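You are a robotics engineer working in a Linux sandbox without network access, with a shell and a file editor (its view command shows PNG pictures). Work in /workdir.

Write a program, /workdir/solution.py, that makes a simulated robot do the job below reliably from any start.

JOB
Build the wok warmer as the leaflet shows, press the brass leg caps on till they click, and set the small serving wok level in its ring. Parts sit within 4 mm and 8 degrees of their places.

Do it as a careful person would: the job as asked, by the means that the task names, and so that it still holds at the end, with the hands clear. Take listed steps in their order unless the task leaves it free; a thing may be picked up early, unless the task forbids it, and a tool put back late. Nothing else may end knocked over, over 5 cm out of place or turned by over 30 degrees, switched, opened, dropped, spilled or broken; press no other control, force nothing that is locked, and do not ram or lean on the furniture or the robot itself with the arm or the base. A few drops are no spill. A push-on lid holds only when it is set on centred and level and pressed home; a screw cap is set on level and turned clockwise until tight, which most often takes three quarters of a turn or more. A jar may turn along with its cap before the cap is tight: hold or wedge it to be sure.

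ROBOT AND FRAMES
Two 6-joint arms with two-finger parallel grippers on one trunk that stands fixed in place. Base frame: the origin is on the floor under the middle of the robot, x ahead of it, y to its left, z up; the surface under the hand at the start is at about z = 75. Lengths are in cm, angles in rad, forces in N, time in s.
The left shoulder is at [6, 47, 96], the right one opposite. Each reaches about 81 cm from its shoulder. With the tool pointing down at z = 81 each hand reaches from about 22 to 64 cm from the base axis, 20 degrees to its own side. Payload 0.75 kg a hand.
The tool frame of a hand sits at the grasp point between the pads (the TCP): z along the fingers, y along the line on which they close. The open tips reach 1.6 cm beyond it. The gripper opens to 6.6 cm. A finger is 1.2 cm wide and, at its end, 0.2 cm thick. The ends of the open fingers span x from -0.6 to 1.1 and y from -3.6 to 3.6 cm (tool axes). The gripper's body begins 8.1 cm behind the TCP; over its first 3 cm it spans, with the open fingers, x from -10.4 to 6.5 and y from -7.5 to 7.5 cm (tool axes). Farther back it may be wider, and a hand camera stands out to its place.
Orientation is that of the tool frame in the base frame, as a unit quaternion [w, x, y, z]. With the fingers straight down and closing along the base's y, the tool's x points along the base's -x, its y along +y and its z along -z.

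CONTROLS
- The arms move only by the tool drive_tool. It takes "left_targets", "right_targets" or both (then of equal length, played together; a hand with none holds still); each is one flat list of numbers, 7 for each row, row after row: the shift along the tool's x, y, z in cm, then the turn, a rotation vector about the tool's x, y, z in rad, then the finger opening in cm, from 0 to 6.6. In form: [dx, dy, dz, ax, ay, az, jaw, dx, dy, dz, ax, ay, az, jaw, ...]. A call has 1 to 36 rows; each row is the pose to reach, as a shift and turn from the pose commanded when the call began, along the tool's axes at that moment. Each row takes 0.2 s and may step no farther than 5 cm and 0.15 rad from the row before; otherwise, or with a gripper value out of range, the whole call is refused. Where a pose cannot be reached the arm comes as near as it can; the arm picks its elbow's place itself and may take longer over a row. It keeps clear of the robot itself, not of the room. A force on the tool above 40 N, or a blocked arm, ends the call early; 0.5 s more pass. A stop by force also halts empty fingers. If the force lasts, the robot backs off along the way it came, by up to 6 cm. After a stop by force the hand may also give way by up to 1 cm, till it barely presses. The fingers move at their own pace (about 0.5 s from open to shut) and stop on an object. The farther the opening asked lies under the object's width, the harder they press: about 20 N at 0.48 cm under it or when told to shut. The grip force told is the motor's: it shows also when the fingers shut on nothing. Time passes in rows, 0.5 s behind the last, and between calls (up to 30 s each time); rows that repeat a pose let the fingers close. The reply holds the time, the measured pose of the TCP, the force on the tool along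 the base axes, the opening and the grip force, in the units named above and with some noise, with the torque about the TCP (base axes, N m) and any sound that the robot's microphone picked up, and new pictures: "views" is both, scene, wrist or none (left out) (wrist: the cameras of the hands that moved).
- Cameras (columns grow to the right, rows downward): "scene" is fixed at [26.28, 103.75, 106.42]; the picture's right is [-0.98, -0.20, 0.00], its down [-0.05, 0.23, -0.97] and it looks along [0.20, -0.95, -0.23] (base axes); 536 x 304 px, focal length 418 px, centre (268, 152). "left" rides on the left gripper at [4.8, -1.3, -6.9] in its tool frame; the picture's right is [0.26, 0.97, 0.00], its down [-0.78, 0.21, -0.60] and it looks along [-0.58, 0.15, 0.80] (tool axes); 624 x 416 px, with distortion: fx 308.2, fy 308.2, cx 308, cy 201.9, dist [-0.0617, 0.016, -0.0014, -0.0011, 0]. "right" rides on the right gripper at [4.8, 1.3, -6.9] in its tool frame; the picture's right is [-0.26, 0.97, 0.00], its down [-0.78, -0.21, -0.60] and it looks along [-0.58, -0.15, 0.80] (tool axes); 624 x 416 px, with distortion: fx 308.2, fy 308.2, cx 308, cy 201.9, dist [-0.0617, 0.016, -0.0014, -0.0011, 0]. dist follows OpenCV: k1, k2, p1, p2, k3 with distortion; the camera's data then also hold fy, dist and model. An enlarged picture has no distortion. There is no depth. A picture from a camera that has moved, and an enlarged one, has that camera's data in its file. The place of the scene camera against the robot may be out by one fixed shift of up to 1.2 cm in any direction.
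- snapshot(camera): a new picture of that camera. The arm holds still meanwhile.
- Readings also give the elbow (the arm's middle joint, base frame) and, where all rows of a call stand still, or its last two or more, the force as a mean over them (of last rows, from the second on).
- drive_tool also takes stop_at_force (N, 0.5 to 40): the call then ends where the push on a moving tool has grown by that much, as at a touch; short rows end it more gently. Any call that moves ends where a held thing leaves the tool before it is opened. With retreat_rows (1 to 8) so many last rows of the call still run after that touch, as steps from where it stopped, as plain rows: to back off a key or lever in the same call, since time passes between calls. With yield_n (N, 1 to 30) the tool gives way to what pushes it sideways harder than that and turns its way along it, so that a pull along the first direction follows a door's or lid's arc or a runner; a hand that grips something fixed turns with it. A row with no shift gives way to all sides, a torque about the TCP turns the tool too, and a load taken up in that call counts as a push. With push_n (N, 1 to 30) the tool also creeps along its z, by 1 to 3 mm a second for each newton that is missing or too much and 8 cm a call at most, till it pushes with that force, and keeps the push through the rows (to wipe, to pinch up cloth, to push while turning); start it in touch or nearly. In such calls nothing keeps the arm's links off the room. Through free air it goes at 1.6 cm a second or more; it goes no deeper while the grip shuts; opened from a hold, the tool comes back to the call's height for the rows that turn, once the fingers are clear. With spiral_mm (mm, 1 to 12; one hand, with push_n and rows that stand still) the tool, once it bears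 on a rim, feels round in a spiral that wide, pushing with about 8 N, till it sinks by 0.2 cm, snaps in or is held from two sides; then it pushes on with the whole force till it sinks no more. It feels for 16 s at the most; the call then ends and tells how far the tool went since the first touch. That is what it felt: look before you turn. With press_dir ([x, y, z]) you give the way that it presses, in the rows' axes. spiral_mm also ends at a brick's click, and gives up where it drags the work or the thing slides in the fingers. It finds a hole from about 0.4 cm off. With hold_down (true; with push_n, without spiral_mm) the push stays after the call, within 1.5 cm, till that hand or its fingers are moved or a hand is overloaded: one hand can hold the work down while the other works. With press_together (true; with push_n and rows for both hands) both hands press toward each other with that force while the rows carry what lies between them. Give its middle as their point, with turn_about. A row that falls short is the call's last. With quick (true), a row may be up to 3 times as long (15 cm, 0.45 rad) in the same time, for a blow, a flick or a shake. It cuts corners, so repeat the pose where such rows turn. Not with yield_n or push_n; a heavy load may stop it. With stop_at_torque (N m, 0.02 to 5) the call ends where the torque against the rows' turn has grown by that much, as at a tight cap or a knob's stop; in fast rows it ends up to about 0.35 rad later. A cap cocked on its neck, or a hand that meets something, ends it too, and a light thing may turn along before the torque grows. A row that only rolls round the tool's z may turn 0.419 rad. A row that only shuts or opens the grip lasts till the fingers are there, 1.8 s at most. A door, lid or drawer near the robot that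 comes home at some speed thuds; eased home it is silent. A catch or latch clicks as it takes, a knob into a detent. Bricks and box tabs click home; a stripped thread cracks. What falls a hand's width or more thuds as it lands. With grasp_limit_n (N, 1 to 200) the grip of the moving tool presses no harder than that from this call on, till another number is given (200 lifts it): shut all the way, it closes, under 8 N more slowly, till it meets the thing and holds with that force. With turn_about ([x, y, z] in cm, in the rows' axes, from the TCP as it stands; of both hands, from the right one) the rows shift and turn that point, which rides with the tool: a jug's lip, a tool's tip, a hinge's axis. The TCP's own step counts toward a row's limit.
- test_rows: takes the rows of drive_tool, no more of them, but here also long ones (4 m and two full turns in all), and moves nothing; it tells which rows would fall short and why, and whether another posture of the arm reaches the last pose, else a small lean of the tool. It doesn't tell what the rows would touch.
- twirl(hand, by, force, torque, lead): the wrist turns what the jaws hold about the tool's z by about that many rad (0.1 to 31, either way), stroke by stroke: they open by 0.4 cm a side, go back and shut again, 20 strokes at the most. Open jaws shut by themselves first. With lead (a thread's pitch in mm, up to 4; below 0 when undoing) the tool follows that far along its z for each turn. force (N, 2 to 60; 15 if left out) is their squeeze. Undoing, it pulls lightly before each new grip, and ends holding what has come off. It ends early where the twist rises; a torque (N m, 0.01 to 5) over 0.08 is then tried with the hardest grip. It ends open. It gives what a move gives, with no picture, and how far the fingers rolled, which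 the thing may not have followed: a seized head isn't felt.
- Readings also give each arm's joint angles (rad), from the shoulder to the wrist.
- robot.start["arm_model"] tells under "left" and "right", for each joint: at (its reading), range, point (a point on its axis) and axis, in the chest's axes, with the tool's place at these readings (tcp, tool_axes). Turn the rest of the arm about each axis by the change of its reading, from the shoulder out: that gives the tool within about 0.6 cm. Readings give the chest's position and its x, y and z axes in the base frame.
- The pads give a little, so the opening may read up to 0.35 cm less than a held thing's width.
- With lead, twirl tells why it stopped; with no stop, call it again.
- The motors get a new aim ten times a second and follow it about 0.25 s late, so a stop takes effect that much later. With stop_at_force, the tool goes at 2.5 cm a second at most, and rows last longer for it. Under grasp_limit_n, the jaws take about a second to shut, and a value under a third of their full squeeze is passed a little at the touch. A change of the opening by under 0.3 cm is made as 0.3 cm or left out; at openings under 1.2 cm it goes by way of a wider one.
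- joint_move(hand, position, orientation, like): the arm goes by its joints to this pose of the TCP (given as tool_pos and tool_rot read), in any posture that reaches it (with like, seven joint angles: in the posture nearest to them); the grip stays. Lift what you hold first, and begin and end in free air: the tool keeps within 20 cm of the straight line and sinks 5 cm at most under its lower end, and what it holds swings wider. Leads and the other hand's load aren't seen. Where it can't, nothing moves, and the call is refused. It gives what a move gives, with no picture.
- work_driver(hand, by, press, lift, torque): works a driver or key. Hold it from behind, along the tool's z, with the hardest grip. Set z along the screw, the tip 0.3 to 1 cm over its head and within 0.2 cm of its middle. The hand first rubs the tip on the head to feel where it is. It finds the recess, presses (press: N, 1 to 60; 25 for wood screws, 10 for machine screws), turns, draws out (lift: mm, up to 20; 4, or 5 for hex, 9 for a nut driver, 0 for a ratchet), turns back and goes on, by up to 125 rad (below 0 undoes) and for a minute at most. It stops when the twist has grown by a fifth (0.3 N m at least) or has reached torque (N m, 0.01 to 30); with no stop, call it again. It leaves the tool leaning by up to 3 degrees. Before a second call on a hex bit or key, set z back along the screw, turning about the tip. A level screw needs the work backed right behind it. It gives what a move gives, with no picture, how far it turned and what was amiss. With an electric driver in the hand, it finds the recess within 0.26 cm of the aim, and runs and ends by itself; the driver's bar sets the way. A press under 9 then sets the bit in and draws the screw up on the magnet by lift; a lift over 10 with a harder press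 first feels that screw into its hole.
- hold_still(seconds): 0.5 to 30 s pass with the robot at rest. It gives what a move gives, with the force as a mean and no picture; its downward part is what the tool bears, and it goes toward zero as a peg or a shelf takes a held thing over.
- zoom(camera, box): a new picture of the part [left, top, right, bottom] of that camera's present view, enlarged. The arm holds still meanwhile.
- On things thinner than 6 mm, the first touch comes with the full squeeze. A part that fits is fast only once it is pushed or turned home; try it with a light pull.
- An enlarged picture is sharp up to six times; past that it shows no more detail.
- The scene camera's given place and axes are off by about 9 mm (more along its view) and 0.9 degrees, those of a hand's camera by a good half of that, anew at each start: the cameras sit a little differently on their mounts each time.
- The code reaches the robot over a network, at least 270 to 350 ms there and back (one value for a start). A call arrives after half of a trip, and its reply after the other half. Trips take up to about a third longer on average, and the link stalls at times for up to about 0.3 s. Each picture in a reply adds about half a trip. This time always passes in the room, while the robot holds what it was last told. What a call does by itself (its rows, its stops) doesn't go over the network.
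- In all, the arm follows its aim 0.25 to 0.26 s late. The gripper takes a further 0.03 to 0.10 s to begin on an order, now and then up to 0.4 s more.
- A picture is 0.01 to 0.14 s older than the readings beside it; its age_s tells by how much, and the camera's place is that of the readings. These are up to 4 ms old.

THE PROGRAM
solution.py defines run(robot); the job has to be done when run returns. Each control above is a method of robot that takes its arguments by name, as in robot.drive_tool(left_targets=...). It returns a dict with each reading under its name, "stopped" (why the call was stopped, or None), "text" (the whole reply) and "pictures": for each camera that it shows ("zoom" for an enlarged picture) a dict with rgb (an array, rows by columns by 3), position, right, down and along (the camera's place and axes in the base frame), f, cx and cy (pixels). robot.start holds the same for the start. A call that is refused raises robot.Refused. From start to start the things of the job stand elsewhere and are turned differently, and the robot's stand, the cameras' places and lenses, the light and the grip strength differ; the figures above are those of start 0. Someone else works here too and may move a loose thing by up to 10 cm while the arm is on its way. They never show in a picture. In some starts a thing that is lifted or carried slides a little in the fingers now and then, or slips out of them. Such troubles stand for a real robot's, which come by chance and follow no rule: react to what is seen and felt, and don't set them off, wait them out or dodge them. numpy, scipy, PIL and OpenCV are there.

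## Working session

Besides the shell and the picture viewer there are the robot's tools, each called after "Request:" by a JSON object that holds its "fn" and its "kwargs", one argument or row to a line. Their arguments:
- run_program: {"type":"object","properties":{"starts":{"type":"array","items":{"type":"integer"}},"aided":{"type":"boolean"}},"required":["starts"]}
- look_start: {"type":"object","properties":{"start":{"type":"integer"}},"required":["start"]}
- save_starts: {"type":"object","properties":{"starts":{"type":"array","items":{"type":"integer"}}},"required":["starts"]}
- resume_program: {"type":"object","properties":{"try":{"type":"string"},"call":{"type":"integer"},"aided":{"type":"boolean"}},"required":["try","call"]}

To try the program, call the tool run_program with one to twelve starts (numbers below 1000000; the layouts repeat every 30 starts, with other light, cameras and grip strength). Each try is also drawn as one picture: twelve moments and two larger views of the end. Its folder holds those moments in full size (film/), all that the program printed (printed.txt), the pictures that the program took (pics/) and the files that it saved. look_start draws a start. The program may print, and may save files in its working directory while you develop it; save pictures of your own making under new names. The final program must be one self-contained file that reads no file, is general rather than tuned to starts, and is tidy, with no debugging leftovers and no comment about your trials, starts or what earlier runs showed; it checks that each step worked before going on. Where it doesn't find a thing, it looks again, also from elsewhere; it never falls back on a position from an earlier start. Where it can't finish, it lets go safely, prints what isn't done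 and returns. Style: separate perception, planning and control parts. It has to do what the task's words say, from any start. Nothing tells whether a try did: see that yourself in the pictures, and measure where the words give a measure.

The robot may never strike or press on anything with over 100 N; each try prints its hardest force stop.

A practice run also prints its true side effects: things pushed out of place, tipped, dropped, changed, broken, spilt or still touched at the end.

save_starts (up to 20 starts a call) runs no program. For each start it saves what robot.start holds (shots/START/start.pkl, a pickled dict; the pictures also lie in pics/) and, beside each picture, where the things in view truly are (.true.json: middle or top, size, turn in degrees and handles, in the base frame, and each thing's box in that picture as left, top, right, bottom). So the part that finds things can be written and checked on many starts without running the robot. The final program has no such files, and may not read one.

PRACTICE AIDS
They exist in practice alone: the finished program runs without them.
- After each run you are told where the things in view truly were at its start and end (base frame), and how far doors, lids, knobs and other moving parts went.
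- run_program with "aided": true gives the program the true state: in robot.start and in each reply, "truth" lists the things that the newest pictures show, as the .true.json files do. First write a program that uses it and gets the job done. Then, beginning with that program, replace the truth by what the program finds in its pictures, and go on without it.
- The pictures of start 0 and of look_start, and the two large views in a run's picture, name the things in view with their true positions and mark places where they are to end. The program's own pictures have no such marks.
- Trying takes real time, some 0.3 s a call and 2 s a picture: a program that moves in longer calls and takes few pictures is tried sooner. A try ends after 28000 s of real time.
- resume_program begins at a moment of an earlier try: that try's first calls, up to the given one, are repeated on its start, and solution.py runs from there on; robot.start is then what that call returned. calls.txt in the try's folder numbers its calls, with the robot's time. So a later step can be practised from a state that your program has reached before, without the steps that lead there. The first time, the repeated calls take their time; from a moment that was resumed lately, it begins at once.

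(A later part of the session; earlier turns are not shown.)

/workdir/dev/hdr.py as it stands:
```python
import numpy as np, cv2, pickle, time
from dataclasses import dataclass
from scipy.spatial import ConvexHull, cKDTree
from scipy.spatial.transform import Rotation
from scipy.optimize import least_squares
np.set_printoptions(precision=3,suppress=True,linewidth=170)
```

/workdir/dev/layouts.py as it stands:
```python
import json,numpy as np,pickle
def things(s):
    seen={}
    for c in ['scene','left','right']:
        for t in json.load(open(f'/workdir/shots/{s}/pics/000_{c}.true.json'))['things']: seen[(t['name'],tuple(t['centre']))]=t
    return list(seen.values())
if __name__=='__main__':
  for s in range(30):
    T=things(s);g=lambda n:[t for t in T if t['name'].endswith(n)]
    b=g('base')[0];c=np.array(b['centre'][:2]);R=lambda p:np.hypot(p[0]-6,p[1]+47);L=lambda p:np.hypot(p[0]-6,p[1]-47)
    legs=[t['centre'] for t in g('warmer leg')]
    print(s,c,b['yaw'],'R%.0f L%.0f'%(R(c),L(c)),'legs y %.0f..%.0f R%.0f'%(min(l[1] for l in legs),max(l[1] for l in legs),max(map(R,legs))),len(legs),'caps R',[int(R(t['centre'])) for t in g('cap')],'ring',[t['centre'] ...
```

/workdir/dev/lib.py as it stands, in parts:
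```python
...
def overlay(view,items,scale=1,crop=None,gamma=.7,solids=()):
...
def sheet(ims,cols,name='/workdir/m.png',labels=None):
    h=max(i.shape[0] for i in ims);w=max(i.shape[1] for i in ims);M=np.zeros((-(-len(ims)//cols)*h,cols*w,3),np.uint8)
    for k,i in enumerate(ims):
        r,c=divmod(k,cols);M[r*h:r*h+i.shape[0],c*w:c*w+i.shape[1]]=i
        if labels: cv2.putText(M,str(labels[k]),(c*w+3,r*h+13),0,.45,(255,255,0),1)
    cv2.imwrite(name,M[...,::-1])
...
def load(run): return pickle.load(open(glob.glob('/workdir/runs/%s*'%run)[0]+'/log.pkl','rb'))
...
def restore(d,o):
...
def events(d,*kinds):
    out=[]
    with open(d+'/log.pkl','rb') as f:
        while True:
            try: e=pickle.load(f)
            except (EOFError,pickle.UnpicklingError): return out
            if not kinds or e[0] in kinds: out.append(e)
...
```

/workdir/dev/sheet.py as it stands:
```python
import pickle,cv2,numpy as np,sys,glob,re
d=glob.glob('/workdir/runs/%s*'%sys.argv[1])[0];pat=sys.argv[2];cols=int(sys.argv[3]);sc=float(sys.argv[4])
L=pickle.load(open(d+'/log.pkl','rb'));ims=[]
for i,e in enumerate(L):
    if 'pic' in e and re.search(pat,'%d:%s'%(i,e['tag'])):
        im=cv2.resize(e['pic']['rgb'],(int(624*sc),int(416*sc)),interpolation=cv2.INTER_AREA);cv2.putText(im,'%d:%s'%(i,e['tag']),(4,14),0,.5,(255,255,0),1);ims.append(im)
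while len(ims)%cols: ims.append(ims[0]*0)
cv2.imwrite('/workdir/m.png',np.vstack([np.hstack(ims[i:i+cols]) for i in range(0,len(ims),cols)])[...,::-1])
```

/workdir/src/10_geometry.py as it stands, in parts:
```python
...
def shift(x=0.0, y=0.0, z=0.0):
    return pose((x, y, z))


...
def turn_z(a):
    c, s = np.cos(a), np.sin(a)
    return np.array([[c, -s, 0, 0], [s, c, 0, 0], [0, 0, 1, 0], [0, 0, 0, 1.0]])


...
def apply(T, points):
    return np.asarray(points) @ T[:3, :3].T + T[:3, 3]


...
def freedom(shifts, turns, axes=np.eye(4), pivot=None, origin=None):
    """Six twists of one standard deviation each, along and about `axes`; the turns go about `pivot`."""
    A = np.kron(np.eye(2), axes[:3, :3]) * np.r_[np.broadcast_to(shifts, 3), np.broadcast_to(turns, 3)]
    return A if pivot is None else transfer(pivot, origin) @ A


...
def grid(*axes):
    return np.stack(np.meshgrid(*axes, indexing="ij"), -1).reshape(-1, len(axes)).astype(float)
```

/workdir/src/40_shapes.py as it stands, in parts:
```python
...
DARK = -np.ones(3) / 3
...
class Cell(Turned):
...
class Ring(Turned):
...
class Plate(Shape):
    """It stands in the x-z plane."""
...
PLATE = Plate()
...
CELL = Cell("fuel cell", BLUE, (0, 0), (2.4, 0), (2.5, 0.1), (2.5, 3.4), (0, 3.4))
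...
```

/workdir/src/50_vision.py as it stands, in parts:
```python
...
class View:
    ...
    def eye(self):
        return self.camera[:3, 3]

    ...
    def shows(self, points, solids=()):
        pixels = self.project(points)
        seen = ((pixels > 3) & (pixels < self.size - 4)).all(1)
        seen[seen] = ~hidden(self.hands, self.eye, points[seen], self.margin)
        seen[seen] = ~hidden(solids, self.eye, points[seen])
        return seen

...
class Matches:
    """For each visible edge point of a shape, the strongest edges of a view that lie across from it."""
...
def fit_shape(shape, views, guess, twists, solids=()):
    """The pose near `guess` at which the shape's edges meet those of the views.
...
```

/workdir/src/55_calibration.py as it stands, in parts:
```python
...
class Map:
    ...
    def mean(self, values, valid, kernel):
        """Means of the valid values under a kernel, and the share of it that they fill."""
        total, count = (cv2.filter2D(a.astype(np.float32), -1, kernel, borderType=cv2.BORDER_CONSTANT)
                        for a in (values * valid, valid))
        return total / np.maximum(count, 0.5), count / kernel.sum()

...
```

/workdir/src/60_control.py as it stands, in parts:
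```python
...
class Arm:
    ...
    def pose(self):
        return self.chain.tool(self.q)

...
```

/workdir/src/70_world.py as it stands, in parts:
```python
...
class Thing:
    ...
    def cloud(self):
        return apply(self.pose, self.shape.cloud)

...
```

Request:
{"fn": "run_program", "kwargs": {
  "starts": [2,6,9,11,18,21,25,26,27,28],
  "aided": true
}}

```text
start 2: the program ran to its end; ended at 169 s after 69 calls; force stops 0; side effects: none; picture: runs/015_start2/film.png
truly, at the start (base frame, cm): iron warmer base middle [46.7, 11.8, 76.1], turned -175.0 degrees; burner holder middle [31.2, -13.6, 77.2], turned 174.0 degrees; blue fuel cell middle [38.6, -11.7, 77.6], turned -166.0 degrees; brass flame collar middle [29.1, -26.1, 76.5], turned -89.0 degrees; green wind plate middle [51.8, -9.5, 78.7], turned 0.0 degrees; green wind plate middle [51.8, -16.5, 78.7], turned 0.0 degrees; green wind plate middle [51.8, -23.5, 78.7], turned 0.0 degrees; warmer leg middle [60.8, -7.5, 80.6], turned -90.0 degrees; warmer leg middle [60.8, -13.5, 80.6], turned -90.0 degrees; warmer leg middle [60.8, -19.5, 80.6], turned -90.0 degrees; warmer leg middle [60.8, -25.5, 80.6], turned -90.0 degrees; black wok ring middle [39.5, 37.9, 77.4], turned -92.0 degrees; small serving wok middle [60.0, 37.3, 79.0], turned -92.0 degrees; brass leg cap middle [40.3, -18.3, 76.6], turned -55.0 degrees; brass leg cap middle [54.3, -19.5, 76.6], turned -81.0 degrees; brass leg cap middle [46.6, -32.2, 75.7], turned -115.0 degrees
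truly, at the end (base frame, cm): iron warmer base middle [46.7, 11.8, 76.1], turned -175.0 degrees; burner holder middle [31.2, -13.6, 77.2], turned 174.0 degrees; blue fuel cell middle [38.6, -11.7, 77.6], turned -166.0 degrees; brass flame collar middle [29.1, -26.1, 76.5], turned -89.0 degrees; green wind plate middle [51.8, -9.5, 78.7], turned 0.0 degrees; green wind plate middle [51.8, -16.5, 78.7], turned 0.0 degrees; green wind plate middle [51.8, -23.5, 78.7], turned 0.0 degrees; warmer leg middle [60.8, -7.5, 80.6], turned -90.0 degrees; warmer leg middle [60.8, -13.5, 80.6], turned -90.0 degrees; warmer leg middle [60.8, -19.5, 80.6], turned -90.0 degrees; warmer leg middle [60.8, -25.5, 80.6], turned -90.0 degrees; black wok ring middle [39.5, 37.9, 77.4], turned -92.0 degrees; small serving wok middle [60.0, 37.3, 79.0], turned -92.0 degrees; brass leg cap middle [40.3, -18.3, 76.6], turned -55.0 degrees; brass leg cap middle [54.3, -19.5, 76.6], turned -81.0 degrees; brass leg cap middle [46.6, -32.2, 75.7], turned -115.0 degrees
ok xyz [47.46 10.99 75.  ] tilt 0.0 yaw -175.9 t 168.5 cpu 9.384120418

start 6: the program ran to its end; ended at 178 s after 70 calls; force stops 0; side effects: none; picture: runs/015_start6/film.png
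truly, at the start (base frame, cm): iron warmer base middle [41.4, 6.9, 76.1], turned -20.0 degrees; burner holder middle [41.3, -12.5, 77.2], turned -90.0 degrees; blue fuel cell middle [41.9, -30.5, 77.6], turned 14.0 degrees; brass flame collar middle [29.1, -28.9, 76.5], turned 141.0 degrees; green wind plate middle [51.8, -14.5, 78.7], turned 0.0 degrees; green wind plate middle [51.8, -21.5, 78.7], turned 0.0 degrees; green wind plate middle [51.8, -28.5, 78.7], turned 0.0 degrees; warmer leg middle [60.8, -12.5, 80.6], turned -90.0 degrees; warmer leg middle [60.8, -18.5, 80.6], turned -90.0 degrees; warmer leg middle [60.8, -24.5, 80.6], turned -90.0 degrees; warmer leg middle [60.8, -30.5, 80.6], turned -90.0 degrees; black wok ring middle [36.7, 34.1, 77.4], turned -91.0 degrees; small serving wok middle [57.2, 33.8, 79.0], turned -91.0 degrees; brass leg cap middle [57.8, -11.4, 76.6], turned 175.0 degrees; brass leg cap middle [35.7, -9.0, 76.6], turned 3.0 degrees; warmer parts board middle [46.8, -21.5, 76.0], turned -90.0 degrees
truly, at the end (base frame, cm): iron warmer base middle [41.4, 6.9, 76.1], turned -20.0 degrees; burner holder middle [41.3, -12.5, 77.2], turned -90.0 degrees; blue fuel cell middle [41.9, -30.5, 77.6], turned 14.0 degrees; brass flame collar middle [29.1, -28.9, 76.5], turned 141.0 degrees; green wind plate middle [51.8, -14.5, 78.7], turned 0.0 degrees; green wind plate middle [51.8, -21.5, 78.7], turned 0.0 degrees; green wind plate middle [51.8, -28.5, 78.7], turned 0.0 degrees; warmer leg middle [60.8, -12.5, 80.6], turned -90.0 degrees; warmer leg middle [60.8, -18.5, 80.6], turned -90.0 degrees; warmer leg middle [60.8, -24.5, 80.6], turned -90.0 degrees; warmer leg middle [60.8, -30.5, 80.6], turned -90.0 degrees; black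 wok ring middle [36.7, 34.1, 77.4], turned -91.0 degrees; small serving wok middle [57.2, 33.8, 79.0], turned -91.0 degrees; brass leg cap middle [35.7, -9.0, 76.6], turned 3.0 degrees; serving wok board middle [46.7, 34.0, 76.0], turned -91.0 degrees; folded work t-shirt middle [48.2, -52.9, 77.9], turned -89.0 degrees
ok xyz [41.63  7.14 75.  ] tilt 0.0 yaw -20.8 t 177.5 cpu 9.516445708

start 9: the program ran to its end; ended at 165 s after 67 calls; force stops 0; side effects: none; picture: runs/015_start9/film.png
truly, at the start (base frame, cm): iron warmer base middle [46.0, 6.1, 76.1], turned -100.0 degrees; burner holder middle [42.7, -18.7, 77.2], turned 5.0 degrees; blue fuel cell middle [28.6, -13.6, 77.4], turned -173.0 degrees; brass flame collar middle [33.8, -31.5, 76.5], turned 46.0 degrees; green wind plate middle [51.8, -14.5, 78.7], turned 0.0 degrees; green wind plate middle [51.8, -21.5, 78.7], turned 0.0 degrees; green wind plate middle [51.8, -28.5, 78.7], turned 0.0 degrees; warmer leg middle [60.8, -12.5, 80.6], turned -90.0 degrees; warmer leg middle [60.8, -18.5, 80.6], turned -90.0 degrees; warmer leg middle [60.8, -24.5, 80.6], turned -90.0 degrees; warmer leg middle [60.8, -30.5, 80.6], turned -90.0 degrees; black wok ring middle [38.2, 33.8, 77.4], turned -88.0 degrees; small serving wok middle [58.9, 32.3, 79.0], turned -85.0 degrees; brass leg cap middle [55.0, -25.3, 76.6], turned -44.0 degrees; brass leg cap middle [57.9, -20.2, 76.6], turned -94.0 degrees; brass leg cap middle [29.8, -23.6, 76.6], turned -11.0 degrees
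truly, at the end (base frame, cm): iron warmer base middle [46.0, 6.1, 76.1], turned -100.0 degrees; burner holder middle [42.7, -18.7, 77.2], turned 5.0 degrees; blue fuel cell middle [28.6, -13.6, 77.4], turned -173.0 degrees; brass flame collar middle [33.8, -31.5, 76.5], turned 46.0 degrees; green wind plate middle [51.8, -14.5, 78.7], turned 0.0 degrees; green wind plate middle [51.8, -21.5, 78.7], turned 0.0 degrees; green wind plate middle [51.8, -28.5, 78.7], turned 0.0 degrees; warmer leg middle [60.8, -12.5, 80.6], turned -90.0 degrees; warmer leg middle [60.8, -18.5, 80.6], turned -90.0 degrees; warmer leg middle [60.8, -24.5, 80.6], turned -90.0 degrees; warmer leg middle [60.8, -30.5, 80.6], turned -90.0 degrees; black wok ring middle [38.2, 33.8, 77.4], turned -88.0 degrees; small serving wok middle [58.9, 32.3, 79.0], turned -85.0 degrees; brass leg cap middle [55.0, -25.3, 76.6], turned -44.0 degrees; brass leg cap middle [57.9, -20.2, 76.6], turned -94.0 degrees; brass leg cap middle [49.2, -34.6, 76.6], turned -178.0 degrees
ok xyz [46.66  6.68 75.  ] tilt 0.0 yaw -99.2 t 164.4 cpu 9.732014115

start 11: the program ran to its end; ended at 175 s after 70 calls; force stops 0; side effects: none; picture: runs/015_start11/film.png
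truly, at the start (base frame, cm): iron warmer base middle [51.1, 2.4, 76.1], turned 172.0 degrees; burner holder middle [41.3, -17.5, 77.2], turned -90.0 degrees; blue fuel cell middle [41.3, -26.5, 77.6], turned -90.0 degrees; brass flame collar middle [33.1, -29.9, 76.5], turned 47.0 degrees; green wind plate middle [51.8, -19.5, 78.7], turned 0.0 degrees; green wind plate middle [51.8, -26.5, 78.7], turned 0.0 degrees; green wind plate middle [51.8, -33.5, 78.7], turned 0.0 degrees; warmer leg middle [60.8, -17.5, 80.6], turned -90.0 degrees; warmer leg middle [60.8, -23.5, 80.6], turned -90.0 degrees; warmer leg middle [60.8, -29.5, 80.6], turned -90.0 degrees; warmer leg middle [60.8, -35.5, 80.6], turned -90.0 degrees; black wok ring middle [39.6, 29.3, 77.4], turned -91.0 degrees; small serving wok middle [60.1, 28.8, 79.0], turned -91.0 degrees; brass leg cap middle [32.1, -21.0, 76.6], turned 129.0 degrees; brass leg cap middle [65.5, -23.7, 75.7], turned -43.0 degrees; brass leg cap middle [26.9, -38.8, 75.7], turned 65.0 degrees
truly, at the end (base frame, cm): iron warmer base middle [51.1, 2.4, 76.1], turned 172.0 degrees; burner holder middle [41.3, -17.5, 77.2], turned -90.0 degrees; blue fuel cell middle [41.3, -26.5, 77.6], turned -90.0 degrees; brass flame collar middle [33.1, -29.9, 76.5], turned 47.0 degrees; green wind plate middle [51.8, -19.5, 78.7], turned 0.0 degrees; green wind plate middle [51.8, -26.5, 78.7], turned 0.0 degrees; green wind plate middle [51.8, -33.5, 78.7], turned 0.0 degrees; warmer leg middle [60.8, -17.5, 80.6], turned -90.0 degrees; warmer leg middle [60.8, -23.5, 80.6], turned -90.0 degrees; warmer leg middle [60.8, -29.5, 80.6], turned -90.0 degrees; warmer leg middle [60.8, -35.5, 80.6], turned -90.0 degrees; black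 wok ring middle [39.6, 29.3, 77.4], turned -91.0 degrees; small serving wok middle [60.1, 28.8, 79.0], turned -91.0 degrees; brass leg cap middle [32.1, -21.0, 76.6], turned 129.0 degrees; brass leg cap middle [65.5, -23.7, 75.7], turned -43.0 degrees; brass leg cap middle [26.9, -38.8, 75.7], turned 65.0 degrees
ok xyz [51.85  2.6  75.  ] tilt 0.0 yaw 172.0 t 174.4 cpu 8.014149205

start 18: the program ran to its end; ended at 162 s after 67 calls; force stops 0; side effects: none; picture: runs/015_start18/film.png
truly, at the start (base frame, cm): iron warmer base middle [53.0, 14.5, 76.1], turned -5.0 degrees; burner holder middle [45.1, -3.8, 77.2], turned -171.0 degrees; blue fuel cell middle [42.0, -13.6, 77.6], turned -62.0 degrees; brass flame collar middle [33.1, -6.4, 76.2], turned 126.0 degrees; green wind plate middle [56.8, -9.5, 78.7], turned 0.0 degrees; green wind plate middle [56.8, -16.5, 78.7], turned 0.0 degrees; green wind plate middle [56.8, -23.5, 78.7], turned 0.0 degrees; warmer leg middle [65.8, -7.5, 80.6], turned -90.0 degrees; warmer leg middle [65.8, -13.5, 80.6], turned -90.0 degrees; warmer leg middle [65.8, -19.5, 80.6], turned -90.0 degrees; warmer leg middle [65.8, -25.5, 80.6], turned -90.0 degrees; black wok ring middle [43.3, 39.0, 77.4], turned -90.0 degrees; small serving wok middle [63.8, 39.0, 79.0], turned -90.0 degrees; brass leg cap middle [62.0, -28.9, 76.6], turned 42.0 degrees; brass leg cap middle [46.7, -27.8, 76.6], turned 162.0 degrees; brass leg cap middle [49.8, -9.3, 76.6], turned 0.0 degrees
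truly, at the end (base frame, cm): iron warmer base middle [53.0, 14.5, 76.1], turned -5.0 degrees; burner holder middle [45.1, -3.8, 77.2], turned -171.0 degrees; blue fuel cell middle [42.0, -13.6, 77.6], turned -62.0 degrees; brass flame collar middle [33.1, -6.4, 76.2], turned 126.0 degrees; green wind plate middle [56.8, -9.5, 78.7], turned 0.0 degrees; green wind plate middle [56.8, -16.5, 78.7], turned 0.0 degrees; green wind plate middle [56.8, -23.5, 78.7], turned 0.0 degrees; warmer leg middle [65.8, -7.5, 80.6], turned -90.0 degrees; warmer leg middle [65.8, -13.5, 80.6], turned -90.0 degrees; warmer leg middle [65.8, -19.5, 80.6], turned -90.0 degrees; warmer leg middle [65.8, -25.5, 80.6], turned -90.0 degrees; black wok ring middle [43.3, 39.0, 77.4], turned -90.0 degrees; small serving wok middle [63.8, 39.0, 79.0], turned -90.0 degrees; brass leg cap middle [62.0, -28.9, 76.6], turned 42.0 degrees; brass leg cap middle [46.7, -27.8, 76.6], turned 162.0 degrees; folded work t-shirt middle [53.2, -47.9, 77.9], turned -89.0 degrees
ok xyz [52.56 14.52 75.  ] tilt 0.0 yaw -5.6 t 162.2 cpu 7.485865629

start 21: the program ran to its end; ended at 173 s after 70 calls; force stops 0; side effects: none; picture: runs/015_start21/film.png
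truly, at the start (base frame, cm): iron warmer base middle [43.2, 6.8, 76.1], turned 100.0 degrees; burner holder middle [28.7, -12.2, 77.1], turned 174.0 degrees; blue fuel cell middle [39.4, -20.7, 77.6], turned 66.0 degrees; brass flame collar middle [28.1, -32.2, 76.2], turned -2.0 degrees; green wind plate middle [51.8, -14.5, 78.7], turned 0.0 degrees; green wind plate middle [51.8, -21.5, 78.7], turned 0.0 degrees; green wind plate middle [51.8, -28.5, 78.7], turned 0.0 degrees; warmer leg middle [60.8, -12.5, 80.6], turned -90.0 degrees; warmer leg middle [60.8, -18.5, 80.6], turned -90.0 degrees; warmer leg middle [60.8, -24.5, 80.6], turned -90.0 degrees; warmer leg middle [60.8, -30.5, 80.6], turned -90.0 degrees; black wok ring middle [39.5, 34.7, 77.4], turned -92.0 degrees; small serving wok middle [60.0, 33.8, 79.0], turned -92.0 degrees; brass leg cap middle [50.1, -24.2, 76.6], turned 161.0 degrees; brass leg cap middle [41.8, -13.2, 76.6], turned 99.0 degrees; brass leg cap middle [40.1, -32.2, 76.6], turned 96.0 degrees
truly, at the end (base frame, cm): iron warmer base middle [43.2, 6.8, 76.1], turned 100.0 degrees; burner holder middle [28.7, -12.2, 77.1], turned 174.0 degrees; blue fuel cell middle [39.4, -20.7, 77.6], turned 66.0 degrees; brass flame collar middle [28.1, -32.2, 76.2], turned -2.0 degrees; green wind plate middle [51.8, -14.5, 78.7], turned 0.0 degrees; green wind plate middle [51.8, -21.5, 78.7], turned 0.0 degrees; green wind plate middle [51.8, -28.5, 78.7], turned 0.0 degrees; warmer leg middle [60.8, -12.5, 80.6], turned -90.0 degrees; warmer leg middle [60.8, -18.5, 80.6], turned -90.0 degrees; warmer leg middle [60.8, -24.5, 80.6], turned -90.0 degrees; warmer leg middle [60.8, -30.5, 80.6], turned -90.0 degrees; black wok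 ring middle [39.5, 34.7, 77.4], turned -92.0 degrees; small serving wok middle [60.0, 33.8, 79.0], turned -92.0 degrees; brass leg cap middle [50.1, -24.2, 76.6], turned 161.0 degrees; brass leg cap middle [41.8, -13.2, 76.6], turned 99.0 degrees; brass leg cap middle [40.1, -32.2, 76.6], turned 96.0 degrees
ok xyz [43.85  6.33 75.  ] tilt 0.0 yaw 99.4 t 172.9 cpu 9.364628938

start 25: the program ran to its end; ended at 177 s after 70 calls; force stops 0; side effects: none; picture: runs/015_start25/film.png
truly, at the start (base frame, cm): iron warmer base middle [42.1, 7.0, 76.1], turned 71.0 degrees; burner holder middle [41.3, -12.5, 77.2], turned -90.0 degrees; blue fuel cell middle [31.6, -11.5, 77.6], turned 35.0 degrees; brass flame collar middle [41.3, -30.5, 76.5], turned -90.0 degrees; green wind plate middle [51.8, -14.5, 78.7], turned 0.0 degrees; green wind plate middle [51.8, -21.5, 78.7], turned 0.0 degrees; green wind plate middle [51.8, -28.5, 78.7], turned 0.0 degrees; warmer leg middle [60.8, -12.5, 80.6], turned -90.0 degrees; warmer leg middle [60.8, -18.5, 80.6], turned -90.0 degrees; warmer leg middle [60.8, -24.5, 80.6], turned -90.0 degrees; warmer leg middle [60.8, -30.5, 80.6], turned -90.0 degrees; black wok ring middle [38.3, 34.0, 77.4], turned -90.0 degrees; small serving wok middle [58.8, 34.0, 79.0], turned -90.0 degrees; brass leg cap middle [57.2, -33.6, 76.6], turned -84.0 degrees; brass leg cap middle [65.9, -9.8, 75.8], turned -91.0 degrees; brass leg cap middle [35.8, -24.9, 76.6], turned -134.0 degrees
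truly, at the end (base frame, cm): iron warmer base middle [42.1, 7.0, 76.1], turned 71.0 degrees; burner holder middle [41.3, -12.5, 77.2], turned -90.0 degrees; blue fuel cell middle [31.6, -11.5, 77.6], turned 35.0 degrees; brass flame collar middle [41.3, -30.5, 76.5], turned -90.0 degrees; green wind plate middle [51.8, -14.5, 78.7], turned 0.0 degrees; green wind plate middle [51.8, -21.5, 78.7], turned 0.0 degrees; green wind plate middle [51.8, -28.5, 78.7], turned 0.0 degrees; warmer leg middle [60.8, -12.5, 80.6], turned -90.0 degrees; warmer leg middle [60.8, -18.5, 80.6], turned -90.0 degrees; warmer leg middle [60.8, -24.5, 80.6], turned -90.0 degrees; warmer leg middle [60.8, -30.5, 80.6], turned -90.0 degrees; black wok ring middle [38.3, 34.0, 77.4], turned -90.0 degrees; small serving wok middle [58.8, 34.0, 79.0], turned -90.0 degrees; brass leg cap middle [57.2, -33.6, 76.6], turned -84.0 degrees; brass leg cap middle [65.9, -9.8, 75.8], turned -91.0 degrees; brass leg cap middle [35.8, -24.9, 76.6], turned -134.0 degrees
ok xyz [42.09  6.85 75.  ] tilt 0.0 yaw 70.6 t 176.4 cpu 9.353817587

start 26: the program ran to its end; ended at 170 s after 69 calls; force stops 0; side effects: none; picture: runs/015_start26/film.png
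truly, at the start (base frame, cm): iron warmer base middle [55.3, 6.8, 76.1], turned -84.0 degrees; burner holder middle [49.2, -9.6, 77.2], turned 169.0 degrees; blue fuel cell middle [43.0, -20.1, 77.6], turned 99.0 degrees; brass flame collar middle [29.4, -16.9, 76.5], turned 157.0 degrees; green wind plate middle [51.8, -14.5, 78.7], turned 0.0 degrees; green wind plate middle [51.8, -21.5, 78.7], turned 0.0 degrees; green wind plate middle [51.8, -28.5, 78.7], turned 0.0 degrees; warmer leg middle [60.8, -12.5, 80.6], turned -90.0 degrees; warmer leg middle [60.8, -18.5, 80.6], turned -90.0 degrees; warmer leg middle [60.8, -24.5, 80.6], turned -90.0 degrees; warmer leg middle [60.8, -30.5, 80.6], turned -90.0 degrees; black wok ring middle [37.1, 32.7, 77.4], turned -87.0 degrees; small serving wok middle [57.6, 33.9, 79.0], turned -87.0 degrees; brass leg cap middle [50.5, -37.3, 75.8], turned -125.0 degrees; brass leg cap middle [54.5, -18.2, 76.6], turned 82.0 degrees; brass leg cap middle [66.0, -16.9, 75.8], turned -105.0 degrees
truly, at the end (base frame, cm): iron warmer base middle [55.3, 6.8, 76.1], turned -84.0 degrees; burner holder middle [49.2, -9.6, 77.2], turned 169.0 degrees; blue fuel cell middle [43.0, -20.1, 77.6], turned 99.0 degrees; brass flame collar middle [29.4, -16.9, 76.5], turned 157.0 degrees; green wind plate middle [51.8, -14.5, 78.7], turned 0.0 degrees; green wind plate middle [51.8, -21.5, 78.7], turned 0.0 degrees; green wind plate middle [51.8, -28.5, 78.7], turned 0.0 degrees; warmer leg middle [60.8, -12.5, 80.6], turned -90.0 degrees; warmer leg middle [60.8, -18.5, 80.6], turned -90.0 degrees; warmer leg middle [60.8, -24.5, 80.6], turned -90.0 degrees; warmer leg middle [60.8, -30.5, 80.6], turned -90.0 degrees; black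 wok ring middle [37.1, 32.7, 77.4], turned -87.0 degrees; small serving wok middle [57.6, 33.9, 79.0], turned -87.0 degrees; brass leg cap middle [50.5, -37.3, 75.8], turned -125.0 degrees; brass leg cap middle [54.5, -18.2, 76.6], turned 82.0 degrees; brass leg cap middle [66.0, -16.9, 75.8], turned -105.0 degrees
ok xyz [54.89  7.2  75.  ] tilt 0.0 yaw -83.7 t 170.1 cpu 7.918903617

start 27: the program ran to its end; ended at 156 s after 67 calls; force stops 0; side effects: none; picture: runs/015_start27/film.png
truly, at the start (base frame, cm): iron warmer base middle [56.1, 6.7, 76.1], turned 0.0 degrees; burner holder middle [44.5, -8.9, 77.2], turned 171.0 degrees; blue fuel cell middle [43.0, -19.0, 77.6], turned -121.0 degrees; brass flame collar middle [31.8, -26.9, 76.5], turned 48.0 degrees; green wind plate middle [51.8, -14.5, 78.7], turned 0.0 degrees; green wind plate middle [51.8, -21.5, 78.7], turned 0.0 degrees; green wind plate middle [51.8, -28.5, 78.7], turned 0.0 degrees; warmer leg middle [60.8, -12.5, 80.6], turned -90.0 degrees; warmer leg middle [60.8, -18.5, 80.6], turned -90.0 degrees; warmer leg middle [60.8, -24.5, 80.6], turned -90.0 degrees; warmer leg middle [60.8, -30.5, 80.6], turned -90.0 degrees; black wok ring middle [38.1, 34.1, 77.4], turned -96.0 degrees; small serving wok middle [58.5, 31.8, 79.0], turned -96.0 degrees; brass leg cap middle [57.4, -11.1, 76.6], turned 69.0 degrees; brass leg cap middle [66.1, -29.6, 75.8], turned 114.0 degrees; brass leg cap middle [57.0, -24.7, 76.6], turned -37.0 degrees
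truly, at the end (base frame, cm): iron warmer base middle [56.1, 6.7, 76.1], turned 0.0 degrees; burner holder middle [44.5, -8.9, 77.2], turned 171.0 degrees; blue fuel cell middle [43.0, -19.0, 77.6], turned -121.0 degrees; brass flame collar middle [31.8, -26.9, 76.5], turned 48.0 degrees; green wind plate middle [51.8, -14.5, 78.7], turned 0.0 degrees; green wind plate middle [51.8, -21.5, 78.7], turned 0.0 degrees; green wind plate middle [51.8, -28.5, 78.7], turned 0.0 degrees; warmer leg middle [60.8, -12.5, 80.6], turned -90.0 degrees; warmer leg middle [60.8, -18.5, 80.6], turned -90.0 degrees; warmer leg middle [60.8, -24.5, 80.6], turned -90.0 degrees; warmer leg middle [60.8, -30.5, 80.6], turned -90.0 degrees; black wok ring middle [38.1, 34.1, 77.4], turned -96.0 degrees; small serving wok middle [58.5, 31.8, 79.0], turned -96.0 degrees; brass leg cap middle [57.0, -24.7, 76.6], turned -37.0 degrees; serving wok board middle [48.0, 33.0, 76.0], turned -96.0 degrees; folded work t-shirt middle [48.2, -52.9, 77.9], turned -89.0 degrees
ok xyz [55.95  6.57 75.  ] tilt 0.0 yaw -0.4 t 156.3 cpu 8.180420658

start 28: the program ran to its end; ended at 172 s after 69 calls; force stops 0; side effects: none; picture: runs/015_start28/film.png
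truly, at the start (base frame, cm): iron warmer base middle [50.6, -0.9, 76.1], turned -90.0 degrees; burner holder middle [46.3, -22.5, 77.2], turned -90.0 degrees; blue fuel cell middle [38.2, -19.0, 77.6], turned -161.0 degrees; brass flame collar middle [47.5, -30.9, 76.5], turned -82.0 degrees; green wind plate middle [56.8, -24.5, 78.7], turned 0.0 degrees; green wind plate middle [56.8, -31.5, 78.7], turned 0.0 degrees; green wind plate middle [56.8, -38.5, 78.7], turned 0.0 degrees; warmer leg middle [65.8, -22.5, 80.6], turned -90.0 degrees; warmer leg middle [65.8, -28.5, 80.6], turned -90.0 degrees; warmer leg middle [65.8, -34.5, 80.6], turned -90.0 degrees; warmer leg middle [65.8, -40.5, 80.6], turned -90.0 degrees; black wok ring middle [44.7, 24.6, 77.4], turned -93.0 degrees; small serving wok middle [65.2, 23.6, 79.0], turned -93.0 degrees; brass leg cap middle [35.8, -33.7, 76.6], turned -61.0 degrees; brass leg cap middle [33.7, -45.6, 75.8], turned -46.0 degrees; brass leg cap middle [37.3, -25.7, 76.6], turned 143.0 degrees
truly, at the end (base frame, cm): iron warmer base middle [50.6, -0.9, 76.1], turned -90.0 degrees; burner holder middle [46.3, -22.5, 77.2], turned -90.0 degrees; blue fuel cell middle [38.2, -19.0, 77.6], turned -161.0 degrees; brass flame collar middle [47.5, -30.9, 76.5], turned -82.0 degrees; green wind plate middle [56.8, -24.5, 78.7], turned 0.0 degrees; green wind plate middle [56.8, -31.5, 78.7], turned 0.0 degrees; green wind plate middle [56.8, -38.5, 78.7], turned 0.0 degrees; warmer leg middle [65.8, -22.5, 80.6], turned -90.0 degrees; warmer leg middle [65.8, -28.5, 80.6], turned -90.0 degrees; warmer leg middle [65.8, -34.5, 80.6], turned -90.0 degrees; warmer leg middle [65.8, -40.5, 80.6], turned -90.0 degrees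; black wok ring middle [44.7, 24.6, 77.4], turned -93.0 degrees; small serving wok middle [65.2, 23.6, 79.0], turned -93.0 degrees; brass leg cap middle [35.8, -33.7, 76.6], turned -61.0 degrees; brass leg cap middle [37.3, -25.7, 76.6], turned 143.0 degrees; brass leg cap middle [39.8, -31.1, 76.6], turned 114.0 degrees
ok xyz [50.35 -0.76 75.  ] tilt 0.0 yaw -89.6 t 171.6 cpu 8.033608947
```

```bash
cd /workdir; grep -c "find_base None" runs/015*/log.txt | tr '\n' ' '; echo; cat runs/015*/log.txt | grep -o "surprise [0-9.]* sup [0-9.]*" | awk '{if($2>3||$4<0.47)print}' | tr '\n' ';'; cat > dev/data.py <<'EOF'
from lib import *
from layouts import things as _things
RUNS={int(d.split('start')[1]):d for r in (14,15) for d in glob.glob('/workdir/runs/%03d_start*'%r)}
NAME={'iron warmer base':'BASE','burner holder':'HOLDER','blue fuel cell':'CELL','brass flame collar':'COLLAR','green wind plate':'PLATE','warmer leg':'LEG','black wok ring':'RING','small serving wok':'WOK','brass leg cap':'CAP'}
def truth_things(t): return t['things'] if isinstance(t,dict) else t
def dataset(s):
    d=RUNS[s];E={e[2]['tag']:restore(d,e[2])['view'] for e in events(d,'survey')}
    T={(t['name'],tuple(t['centre'])):t for t in _things(s%30)}
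    for e in events(d,'call'):
        for t in truth_things(e[2]['reply'].get('truth') or []): T[(t['name'],tuple(t['centre']))]=t
    base=events(d,'errors')[0][2]['base'];tb=[t for t in T.values() if 'base' in t['name']][0]
    return E,list(T.values()),base
if __name__=='__main__':
    names={}
    for s in sorted(RUNS):
        E,T,b=dataset(s)
        for t in T: names[t['name']]=t['size']
        print(s,[(t['centre'][:2],t['tilt']) for t in T if 'cap' in t['name']],[(t['name'][-6:],t['tilt']) for t in T if t['tilt'] and 'cap' not in t['name']],[(t['name'][-8:],t['centre'],t['yaw']) for t in T if t['name'] not in NAME and ('board' in t['name'])])
    print(names)
EOF
cd dev; python data.py
```

```text
runs/015_start11/log.txt:0 runs/015_start18/log.txt:0 runs/015_start2/log.txt:0 runs/015_start21/log.txt:0 runs/015_start25/log.txt:0 runs/015_start26/log.txt:0 runs/015_start27/log.txt:0 runs/015_start28/log.txt:0 runs/015_start6/log.txt:0 runs/015_start9/log.txt:0 
surprise 3.3 sup 0.56;surprise 1.8 sup 0.46;surprise 3.5 sup 0.63;surprise 3.2 sup 0.61;surprise 2.2 sup 0.46;0 [([33.7, -11.4], 0), ([26.7, -1.1], 180), ([28.6, -10.1], 0), ([46.6, 0.8], 0)] [] []
1 [([49.9, -24.2], 0), ([50.6, -32.6], 0), ([57.3, -14.1], 0), ([30.0, -21.4], 0)] [] [('ts board', [46.6, -21.5, 76.0], -87.0), ('ok board', [48.7, 33.2, 76.0], -89.0)]Traceback (most recent call last):
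  File "/workdir/dev/data.py", line 17, in <module>
    for t in T: names[t['name']]=t['size']
                                 ~^^^^^^^^
KeyError: 'size'
```

```bash
cd /workdir/dev; sed -i "s/names\[t\['name'\]\]=t\['size'\]/names[t['name']]=t.get('size') or t/; s/if t\['tilt'\] and/if t.get('tilt') and/" data.py; python data.py | cut -c1-900
```

```text
0 [([33.7, -11.4], 0), ([26.7, -1.1], 180), ([28.6, -10.1], 0), ([46.6, 0.8], 0)] [] []
1 [([49.9, -24.2], 0), ([50.6, -32.6], 0), ([57.3, -14.1], 0), ([30.0, -21.4], 0)] [] [('ts board', [46.6, -21.5, 76.0], -87.0), ('ok board', [48.7, 33.2, 76.0], -89.0)]
2 [([40.3, -18.3], 0), ([54.3, -19.5], 0), ([46.6, -32.2], 180), ([29.6, -5.4], 0)] [('collar', 18)] [('ts board', [46.8, -16.5, 76.0], -90.0), ('ok board', [49.5, 37.6, 76.0], -92.0)]
6 [([57.8, -11.4], 0), ([35.7, -9.0], 0), ([30.6, -10.2], 0), ([26.4, -22.1], 180)] [('collar', 18)] [('ts board', [46.8, -21.5, 76.0], -90.0), ('ok board', [46.7, 34.0, 76.0], -91.0)]
9 [([55.0, -25.3], 0), ([57.9, -20.2], 0), ([29.8, -23.6], 0), ([49.2, -34.6], 0)] [('l cell', 21)] [('ok board', [48.2, 34.2, 76.0], -88.0), ('ts board', [46.8, -21.5, 76.0], -90.0)]
11 [([32.1, -21.0], 0), ([65.5, -23.7], 0), ([26.9, -38.8], 180)] [] []
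18 [([62.0, -28.9], 0), ([46.7, -27.8], 0), ([49.8, -9.3], 0), ([60.7, -5.8], 0)] [('collar', 13)] [('ts board', [51.8, -16.5, 76.0], -90.0), ('ok board', [53.3, 39.0, 76.0], -90.0)]
21 [([50.1, -24.2], 0), ([41.8, -13.2], 0), ([40.1, -32.2], 0)] [('holder', 18), ('collar', 13)] []
25 [([57.2, -33.6], 0), ([65.9, -9.8], 87), ([35.8, -24.9], 0), ([28.0, -29.3], 0)] [] [('ok board', [48.3, 34.0, 76.0], -90.0), ('ts board', [46.8, -21.5, 76.0], -90.0)]
26 [([50.5, -37.3], 149), ([54.5, -18.2], 0), ([66.0, -16.9], 87), ([37.2, -13.9], 0)] [] [('ts board', [46.8, -21.5, 76.0], -90.0), ('ok board', [47.1, 33.3, 76.0], -87.0)]
27 [([57.4, -11.1], 0), ([66.1, -29.6], 87), ([57.0, -24.7], 0), ([27.6, -34.7], 87)] [] [('ts board', [46.8, -21.5, 76.0], -90.0), ('ok board', [48.0, 33.0, 76.0], -96.0)]
28 [([35.8, -33.7], 0), ([33.7, -45.6], 87), ([37.3, -25.7], 0)] [] []
{'iron warmer base': [19.6, 19.6, 2.2], 'burner holder': [5.7, 5.7, 2.6], 'blue fuel cell': [5.0, 5.0, 3.4], 'brass flame collar': [5.8, 5.8, 1.2], 'green wind plate': [7.0, 0.3, 5.6], 'warmer leg': [1.4, 1.4, 9.4], 'black wok ring': [17.8, 17.8, 0.6], 'small serving wok': [22.6, 16.7, 6.3], 'brass leg cap': [1.6, 1.6, 1.4], 'warmer parts board': [27.0, 35.0, 2.1], 'folded work t-shirt': [28.6, 37.2, 2.0], 'serving wok board': [25.0, 39.0, 2.1], 'checked tea towel': {'name': 'checked tea towel', 'centre': [75.6, -35.3, 77.5], 'corners': [[68.6, -40.8, 76.5], [76.0, -44.7, 78.2], [85.2, -26.7, 75.6], [75.2, -20.4, 75.1]], 'top_z': 82.0, 'own_corners': [[69.1, -35.8, 75.1], [73.3, -44.6, 76.4], [80.0, -40.1, 81.2], [75.2, -20.4, 75.1]], 'lies_open': 0.2}, 'wok warmer leaflet': [42.0, 19.3, 26.5]}
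```

```bash
cd /workdir/dev; cat >> data.py <<'EOF'
def true_pose(t):
    sh=globals()[NAME[t['name']]];T=pose(t['centre'])@turn_z(np.radians(t['yaw']))
    return sh,T@shift(z=-t['size'][2]/2)
def best_views(views,sh,T,n=3):
    c=apply(T,sh.middle)[None];pts=apply(T,sh.cloud[::max(len(sh.cloud)//40,1)])
    sc=[v.shows(pts).mean()**2/np.linalg.norm(v.eye-c) for v in views]
    return [views[i] for i in np.argsort(sc)[::-1][:n] if sc[i]>0.005]
EOF
cat > v3.py <<'EOF'
from data import *
E,T,b=dataset(27);ims=[]
for name in ['PLATE','RING','WOK','CELL','LEG']:
    t=[t for t in T if NAME.get(t['name'])==name][0];sh,G=true_pose(t)
    vs=best_views(list(E.values()),sh,G);f=fit_shape(sh,vs,G,freedom((.4,.4,.1),(.01,.01,.03)))
    print(name,P(G),'|',P(f.pose),round(f.support,2))
    ims.append([overlay(v,[(sh,f.pose)],crop=330,gamma=.8) for v in vs[:2]])
sheet([i[k] for k in (0,1) for i in ims],5)
EOF
python v3.py
```

```text
PLATE xyz [ 51.8 -14.5  75.9] tilt 0.0 yaw 0.0 | xyz [ 51.66 -14.71  75.94] tilt 0.3 yaw -0.6 0.43
RING xyz [38.1 34.1 77.1] tilt 0.0 yaw -96.0 | xyz [38.09 33.89 77.26] tilt 0.1 yaw -96.3 0.72
WOK xyz [58.5  31.8  75.85] tilt 0.0 yaw -96.0 | xyz [58.12 31.71 75.52] tilt 0.6 yaw -97.5 0.51
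CELL xyz [ 43.  -19.   75.9] tilt 0.0 yaw -121.0 | xyz [ 42.65 -19.24  75.96] tilt 0.6 yaw -121.0 0.5
LEG xyz [ 60.8 -12.5  75.9] tilt 0.0 yaw -90.0 | xyz [ 60.79 -12.69  75.94] tilt 0.8 yaw -90.0 0.62Traceback (most recent call last):
  File "/workdir/dev/v3.py", line 8, in <module>
    sheet([i[k] for k in (0,1) for i in ims],5)
           ~^^^
IndexError: list index out of range
```

View /workdir/m.png

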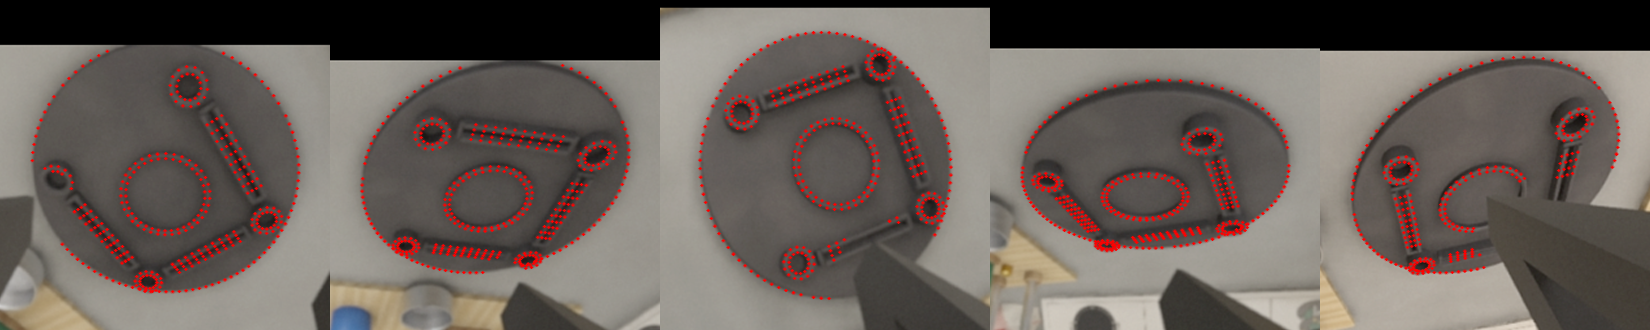

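```bash
cd /workdir/dev; sed -i 's/for v in vs\[:2\]\]/for v in (vs*2)[:2]]/' v3.py; python v3.py >/dev/null && echo ok
```

```text
ok
```

View /workdir/m.png

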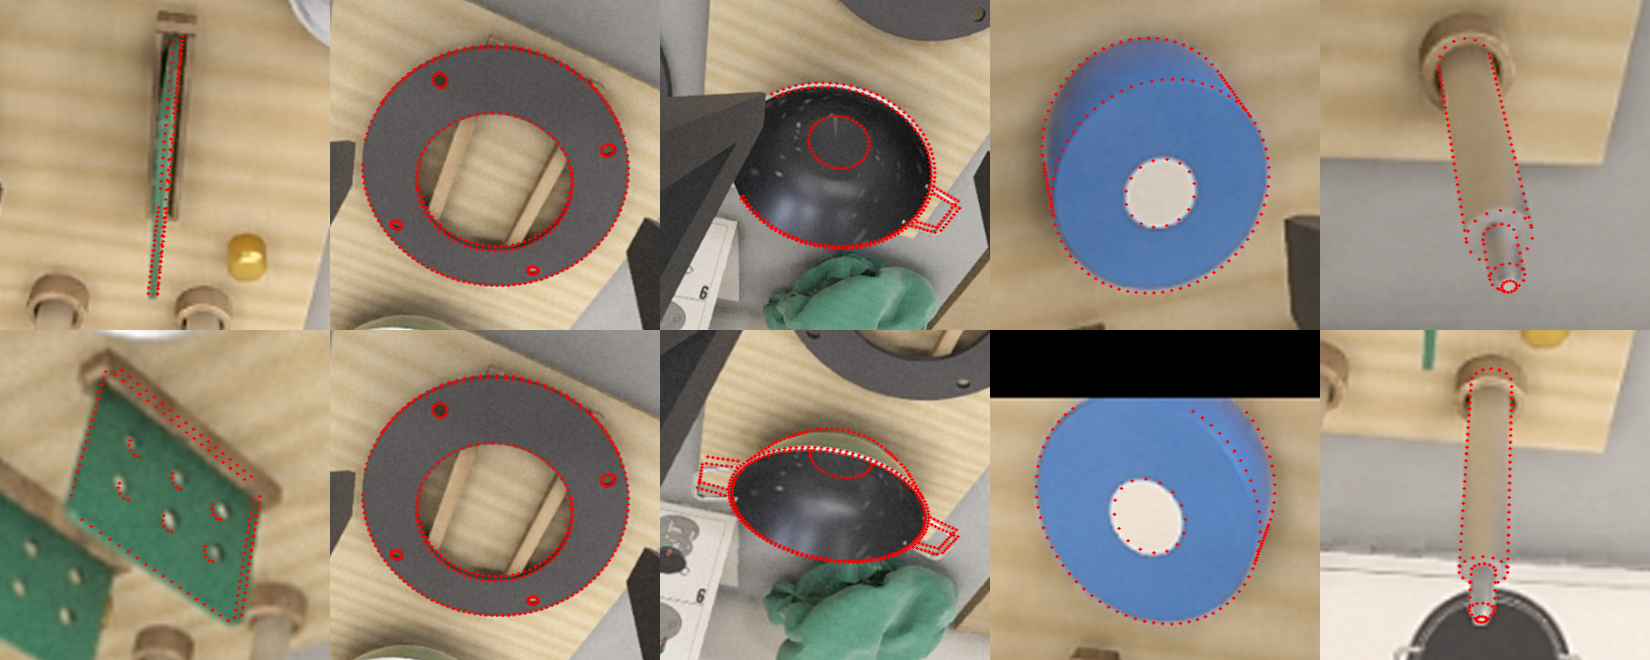

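```bash
cd /workdir/dev; cat s1.py | head -20; cat > tune.py <<'EOF'
from data import *
def score(sh,cases):
    tot=0
    for views,T,_ in cases:
        for v in views:
            m=Matches(sh,T,freedom(.02,.003),1.,v,())
            if len(m.pixels): tot+=(m.strengths*np.exp(-.5*(m.offsets/(1.3*m.tolerance[:,None]))**2)).max(1).mean()
    return tot
def tune(make,p,steps,cases,rounds=4):
    p=np.array(p,float);steps=np.array(steps,float)
    for r in range(rounds):
        sh=make(p);fits=[fit_shape(sh,v,T,tw) for v,T,tw in cases]
        cs=[(v,f.pose,tw) for (v,T,tw),f in zip(cases,fits)]
        print(r,p,'support %.3f'%np.mean([f.support for f in fits]),'dz',np.round([f.pose[2,3]-c[1][2,3] for f,c in zip(fits,cases)],2)[:8],flush=True)
        for i in range(len(p)):
            ks=np.array([-2,-1,0,1,2.]);sc=np.array([score(make(p+k*steps[i]*np.eye(len(p))[i]),cs) for k in ks]);j=sc.argmax()
            k=ks[j]+(.5*(sc[j-1]-sc[j+1])/(sc[j-1]-2*sc[j]+sc[j+1]) if 0<j<4 else 0);p[i]+=k*steps[i]
        steps*=.7
    print(p);return p,cs
def cases_of(name,starts,n=3,tw=freedom((.5,.5,.12),(.008,.008,.03))):
    out=[]
    for s in starts:
        E,T,b=dataset(s)
        for t in [t for t in T if NAME.get(t['name'])==name and not t['tilt']][:1]:
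            sh,G=true_pose(t);vs=best_views(list(E.values()),sh,G,n)
            if vs: out.append((vs,G,tw))
    return out
if __name__=='__main__':
    S=[0,1,6,9,18,25,27,28]
    def plate(p):
        Plate.HOLES=grid((-p[0],0,p[0]),(p[1],p[2]));Plate.HOLE=p[3];return PLATE
    old=pickle.load(open('shape_plate.pkl','rb')) if 0 else None
    tune(plate,[1.8,2.2,3.8,.28],[.1,.1,.1,.03],cases_of('PLATE',S,4))
    def ring(p):
        Ring.HOLE=p[0];return Ring('r',DARK,(p[1],0),(p[2],0),(p[2],.6),(p[1],.6))
    tune(ring,[.4,5.3,8.9],[.03,.03,.02],cases_of('RING',S),3)
    def cell(p):
        Cell.DOT=p[0];return CELL
    tune(cell,[.8],[.02],cases_of('CELL',S),2)
EOF
time python tune.py
```

```text
from lib import *
L=load('013');print([(i,e['tag']) for i,e in enumerate(L)])
ims=[];lab=[]
for tag,shape,P in(('leg',LEG,pose([63.5,-23.2,75.9])),('plate',PLATE,pose([54.3,-20.8,75.9])@turn_z(np.radians(4))),('cap',CAP,pose([35.3,-13,75.9])),('collar',COLLAR,pose([44.4,-30.5,75.9])),('holder',HOLDER,pose([31.4,-24.9,75.7]))):
    at=[e for e in L if e['tag']==tag+'_at'][0];G=inverse(at['tools']['right'])@P
    V=[]
    for e in L:
        if e['tag'] in(tag,tag+'_own'):
            v=old_view(e);back=inverse(e['tools']['right']);v.camera=back@v.camera;v.hands=moved(back,v.hands);V.append(v)
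    V=V[:3];t=time.time()
    f=fit_shape(shape,V,G,freedom(.2,.05 if tag!='holder' else .2,pivot=[.35,0,1],origin=G[:3,3]));print(tag,f.support,f.seen,difference(f.pose,G),[round(fit_shape(shape,[v],f.pose,freedom(.001,.0001)).support,2) for v in V],time.time()-t)
    pickle.dump((V,f.pose),open('shape_%s.pkl'%tag,'wb'))
    ims+=[overlay(v,[(shape,f.pose)],crop=380) for v in V]
sheet([ims[i] for k in range(3) for i in range(k,15,3)],5)
0 [1.8  2.2  3.8  0.28] support 0.411 dz [ 0.1   0.06 -0.11  0.14  0.04  0.1   0.03  0.15]
1 [2.    2.113 3.678 0.283] support 0.425 dz [ 0.1   0.07 -0.11  0.14  0.04  0.13  0.07  0.15]
2 [2.007 2.076 3.656 0.279] support 0.427 dz [ 0.1   0.09 -0.11  0.15  0.04  0.14  0.08  0.15]
3 [2.011 2.062 3.647 0.279] support 0.427 dz [ 0.1   0.1  -0.11  0.15  0.04  0.15  0.09  0.15]
[2.013 2.058 3.639 0.276]
0 [0.4 5.3 8.9] support 0.729 dz [0.07 0.07 0.04 0.02 0.18 0.08 0.17 0.14]
1 [0.418 5.24  8.905] support 0.788 dz [0.09 0.08 0.06 0.03 0.17 0.09 0.19 0.12]
2 [0.42  5.232 8.896] support 0.791 dz [0.11 0.1  0.08 0.06 0.17 0.11 0.21 0.12]
[0.419 5.229 8.89 ]
0 [0.8] support 0.504 dz [ 0.02  0.16 -0.03 -0.11 -0.33  0.07  0.13]
1 [0.84] support 0.515 dz [ 0.13  0.16 -0.03 -0.1  -0.27  0.08  0.14]
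[0.857]
real	0m17.704s
user	0m17.745s
sys	0m0.140s
```

```bash
cd /workdir/dev; python - <<'EOF'
from lib import *
L=load('012')
print([(i,e['tag']) for i,e in enumerate(L) if 'pic' in e])
EOF
python sheet.py 012 'wok' 3 0.8 && echo done
```

```text
[(0, 'at'), (1, 'ring_far'), (2, 'ring_at'), (3, 'ring_shut'), (4, 'ring_up'), (5, 'ring_side'), (6, 'serving wok_far'), (7, 'serving wok_at'), (8, 'serving wok_shut'), (9, 'serving wok_up'), (10, 'serving wok_side'), (11, 'leg_at'), (12, 'leg'), (13, 'leg_own')]
done
```

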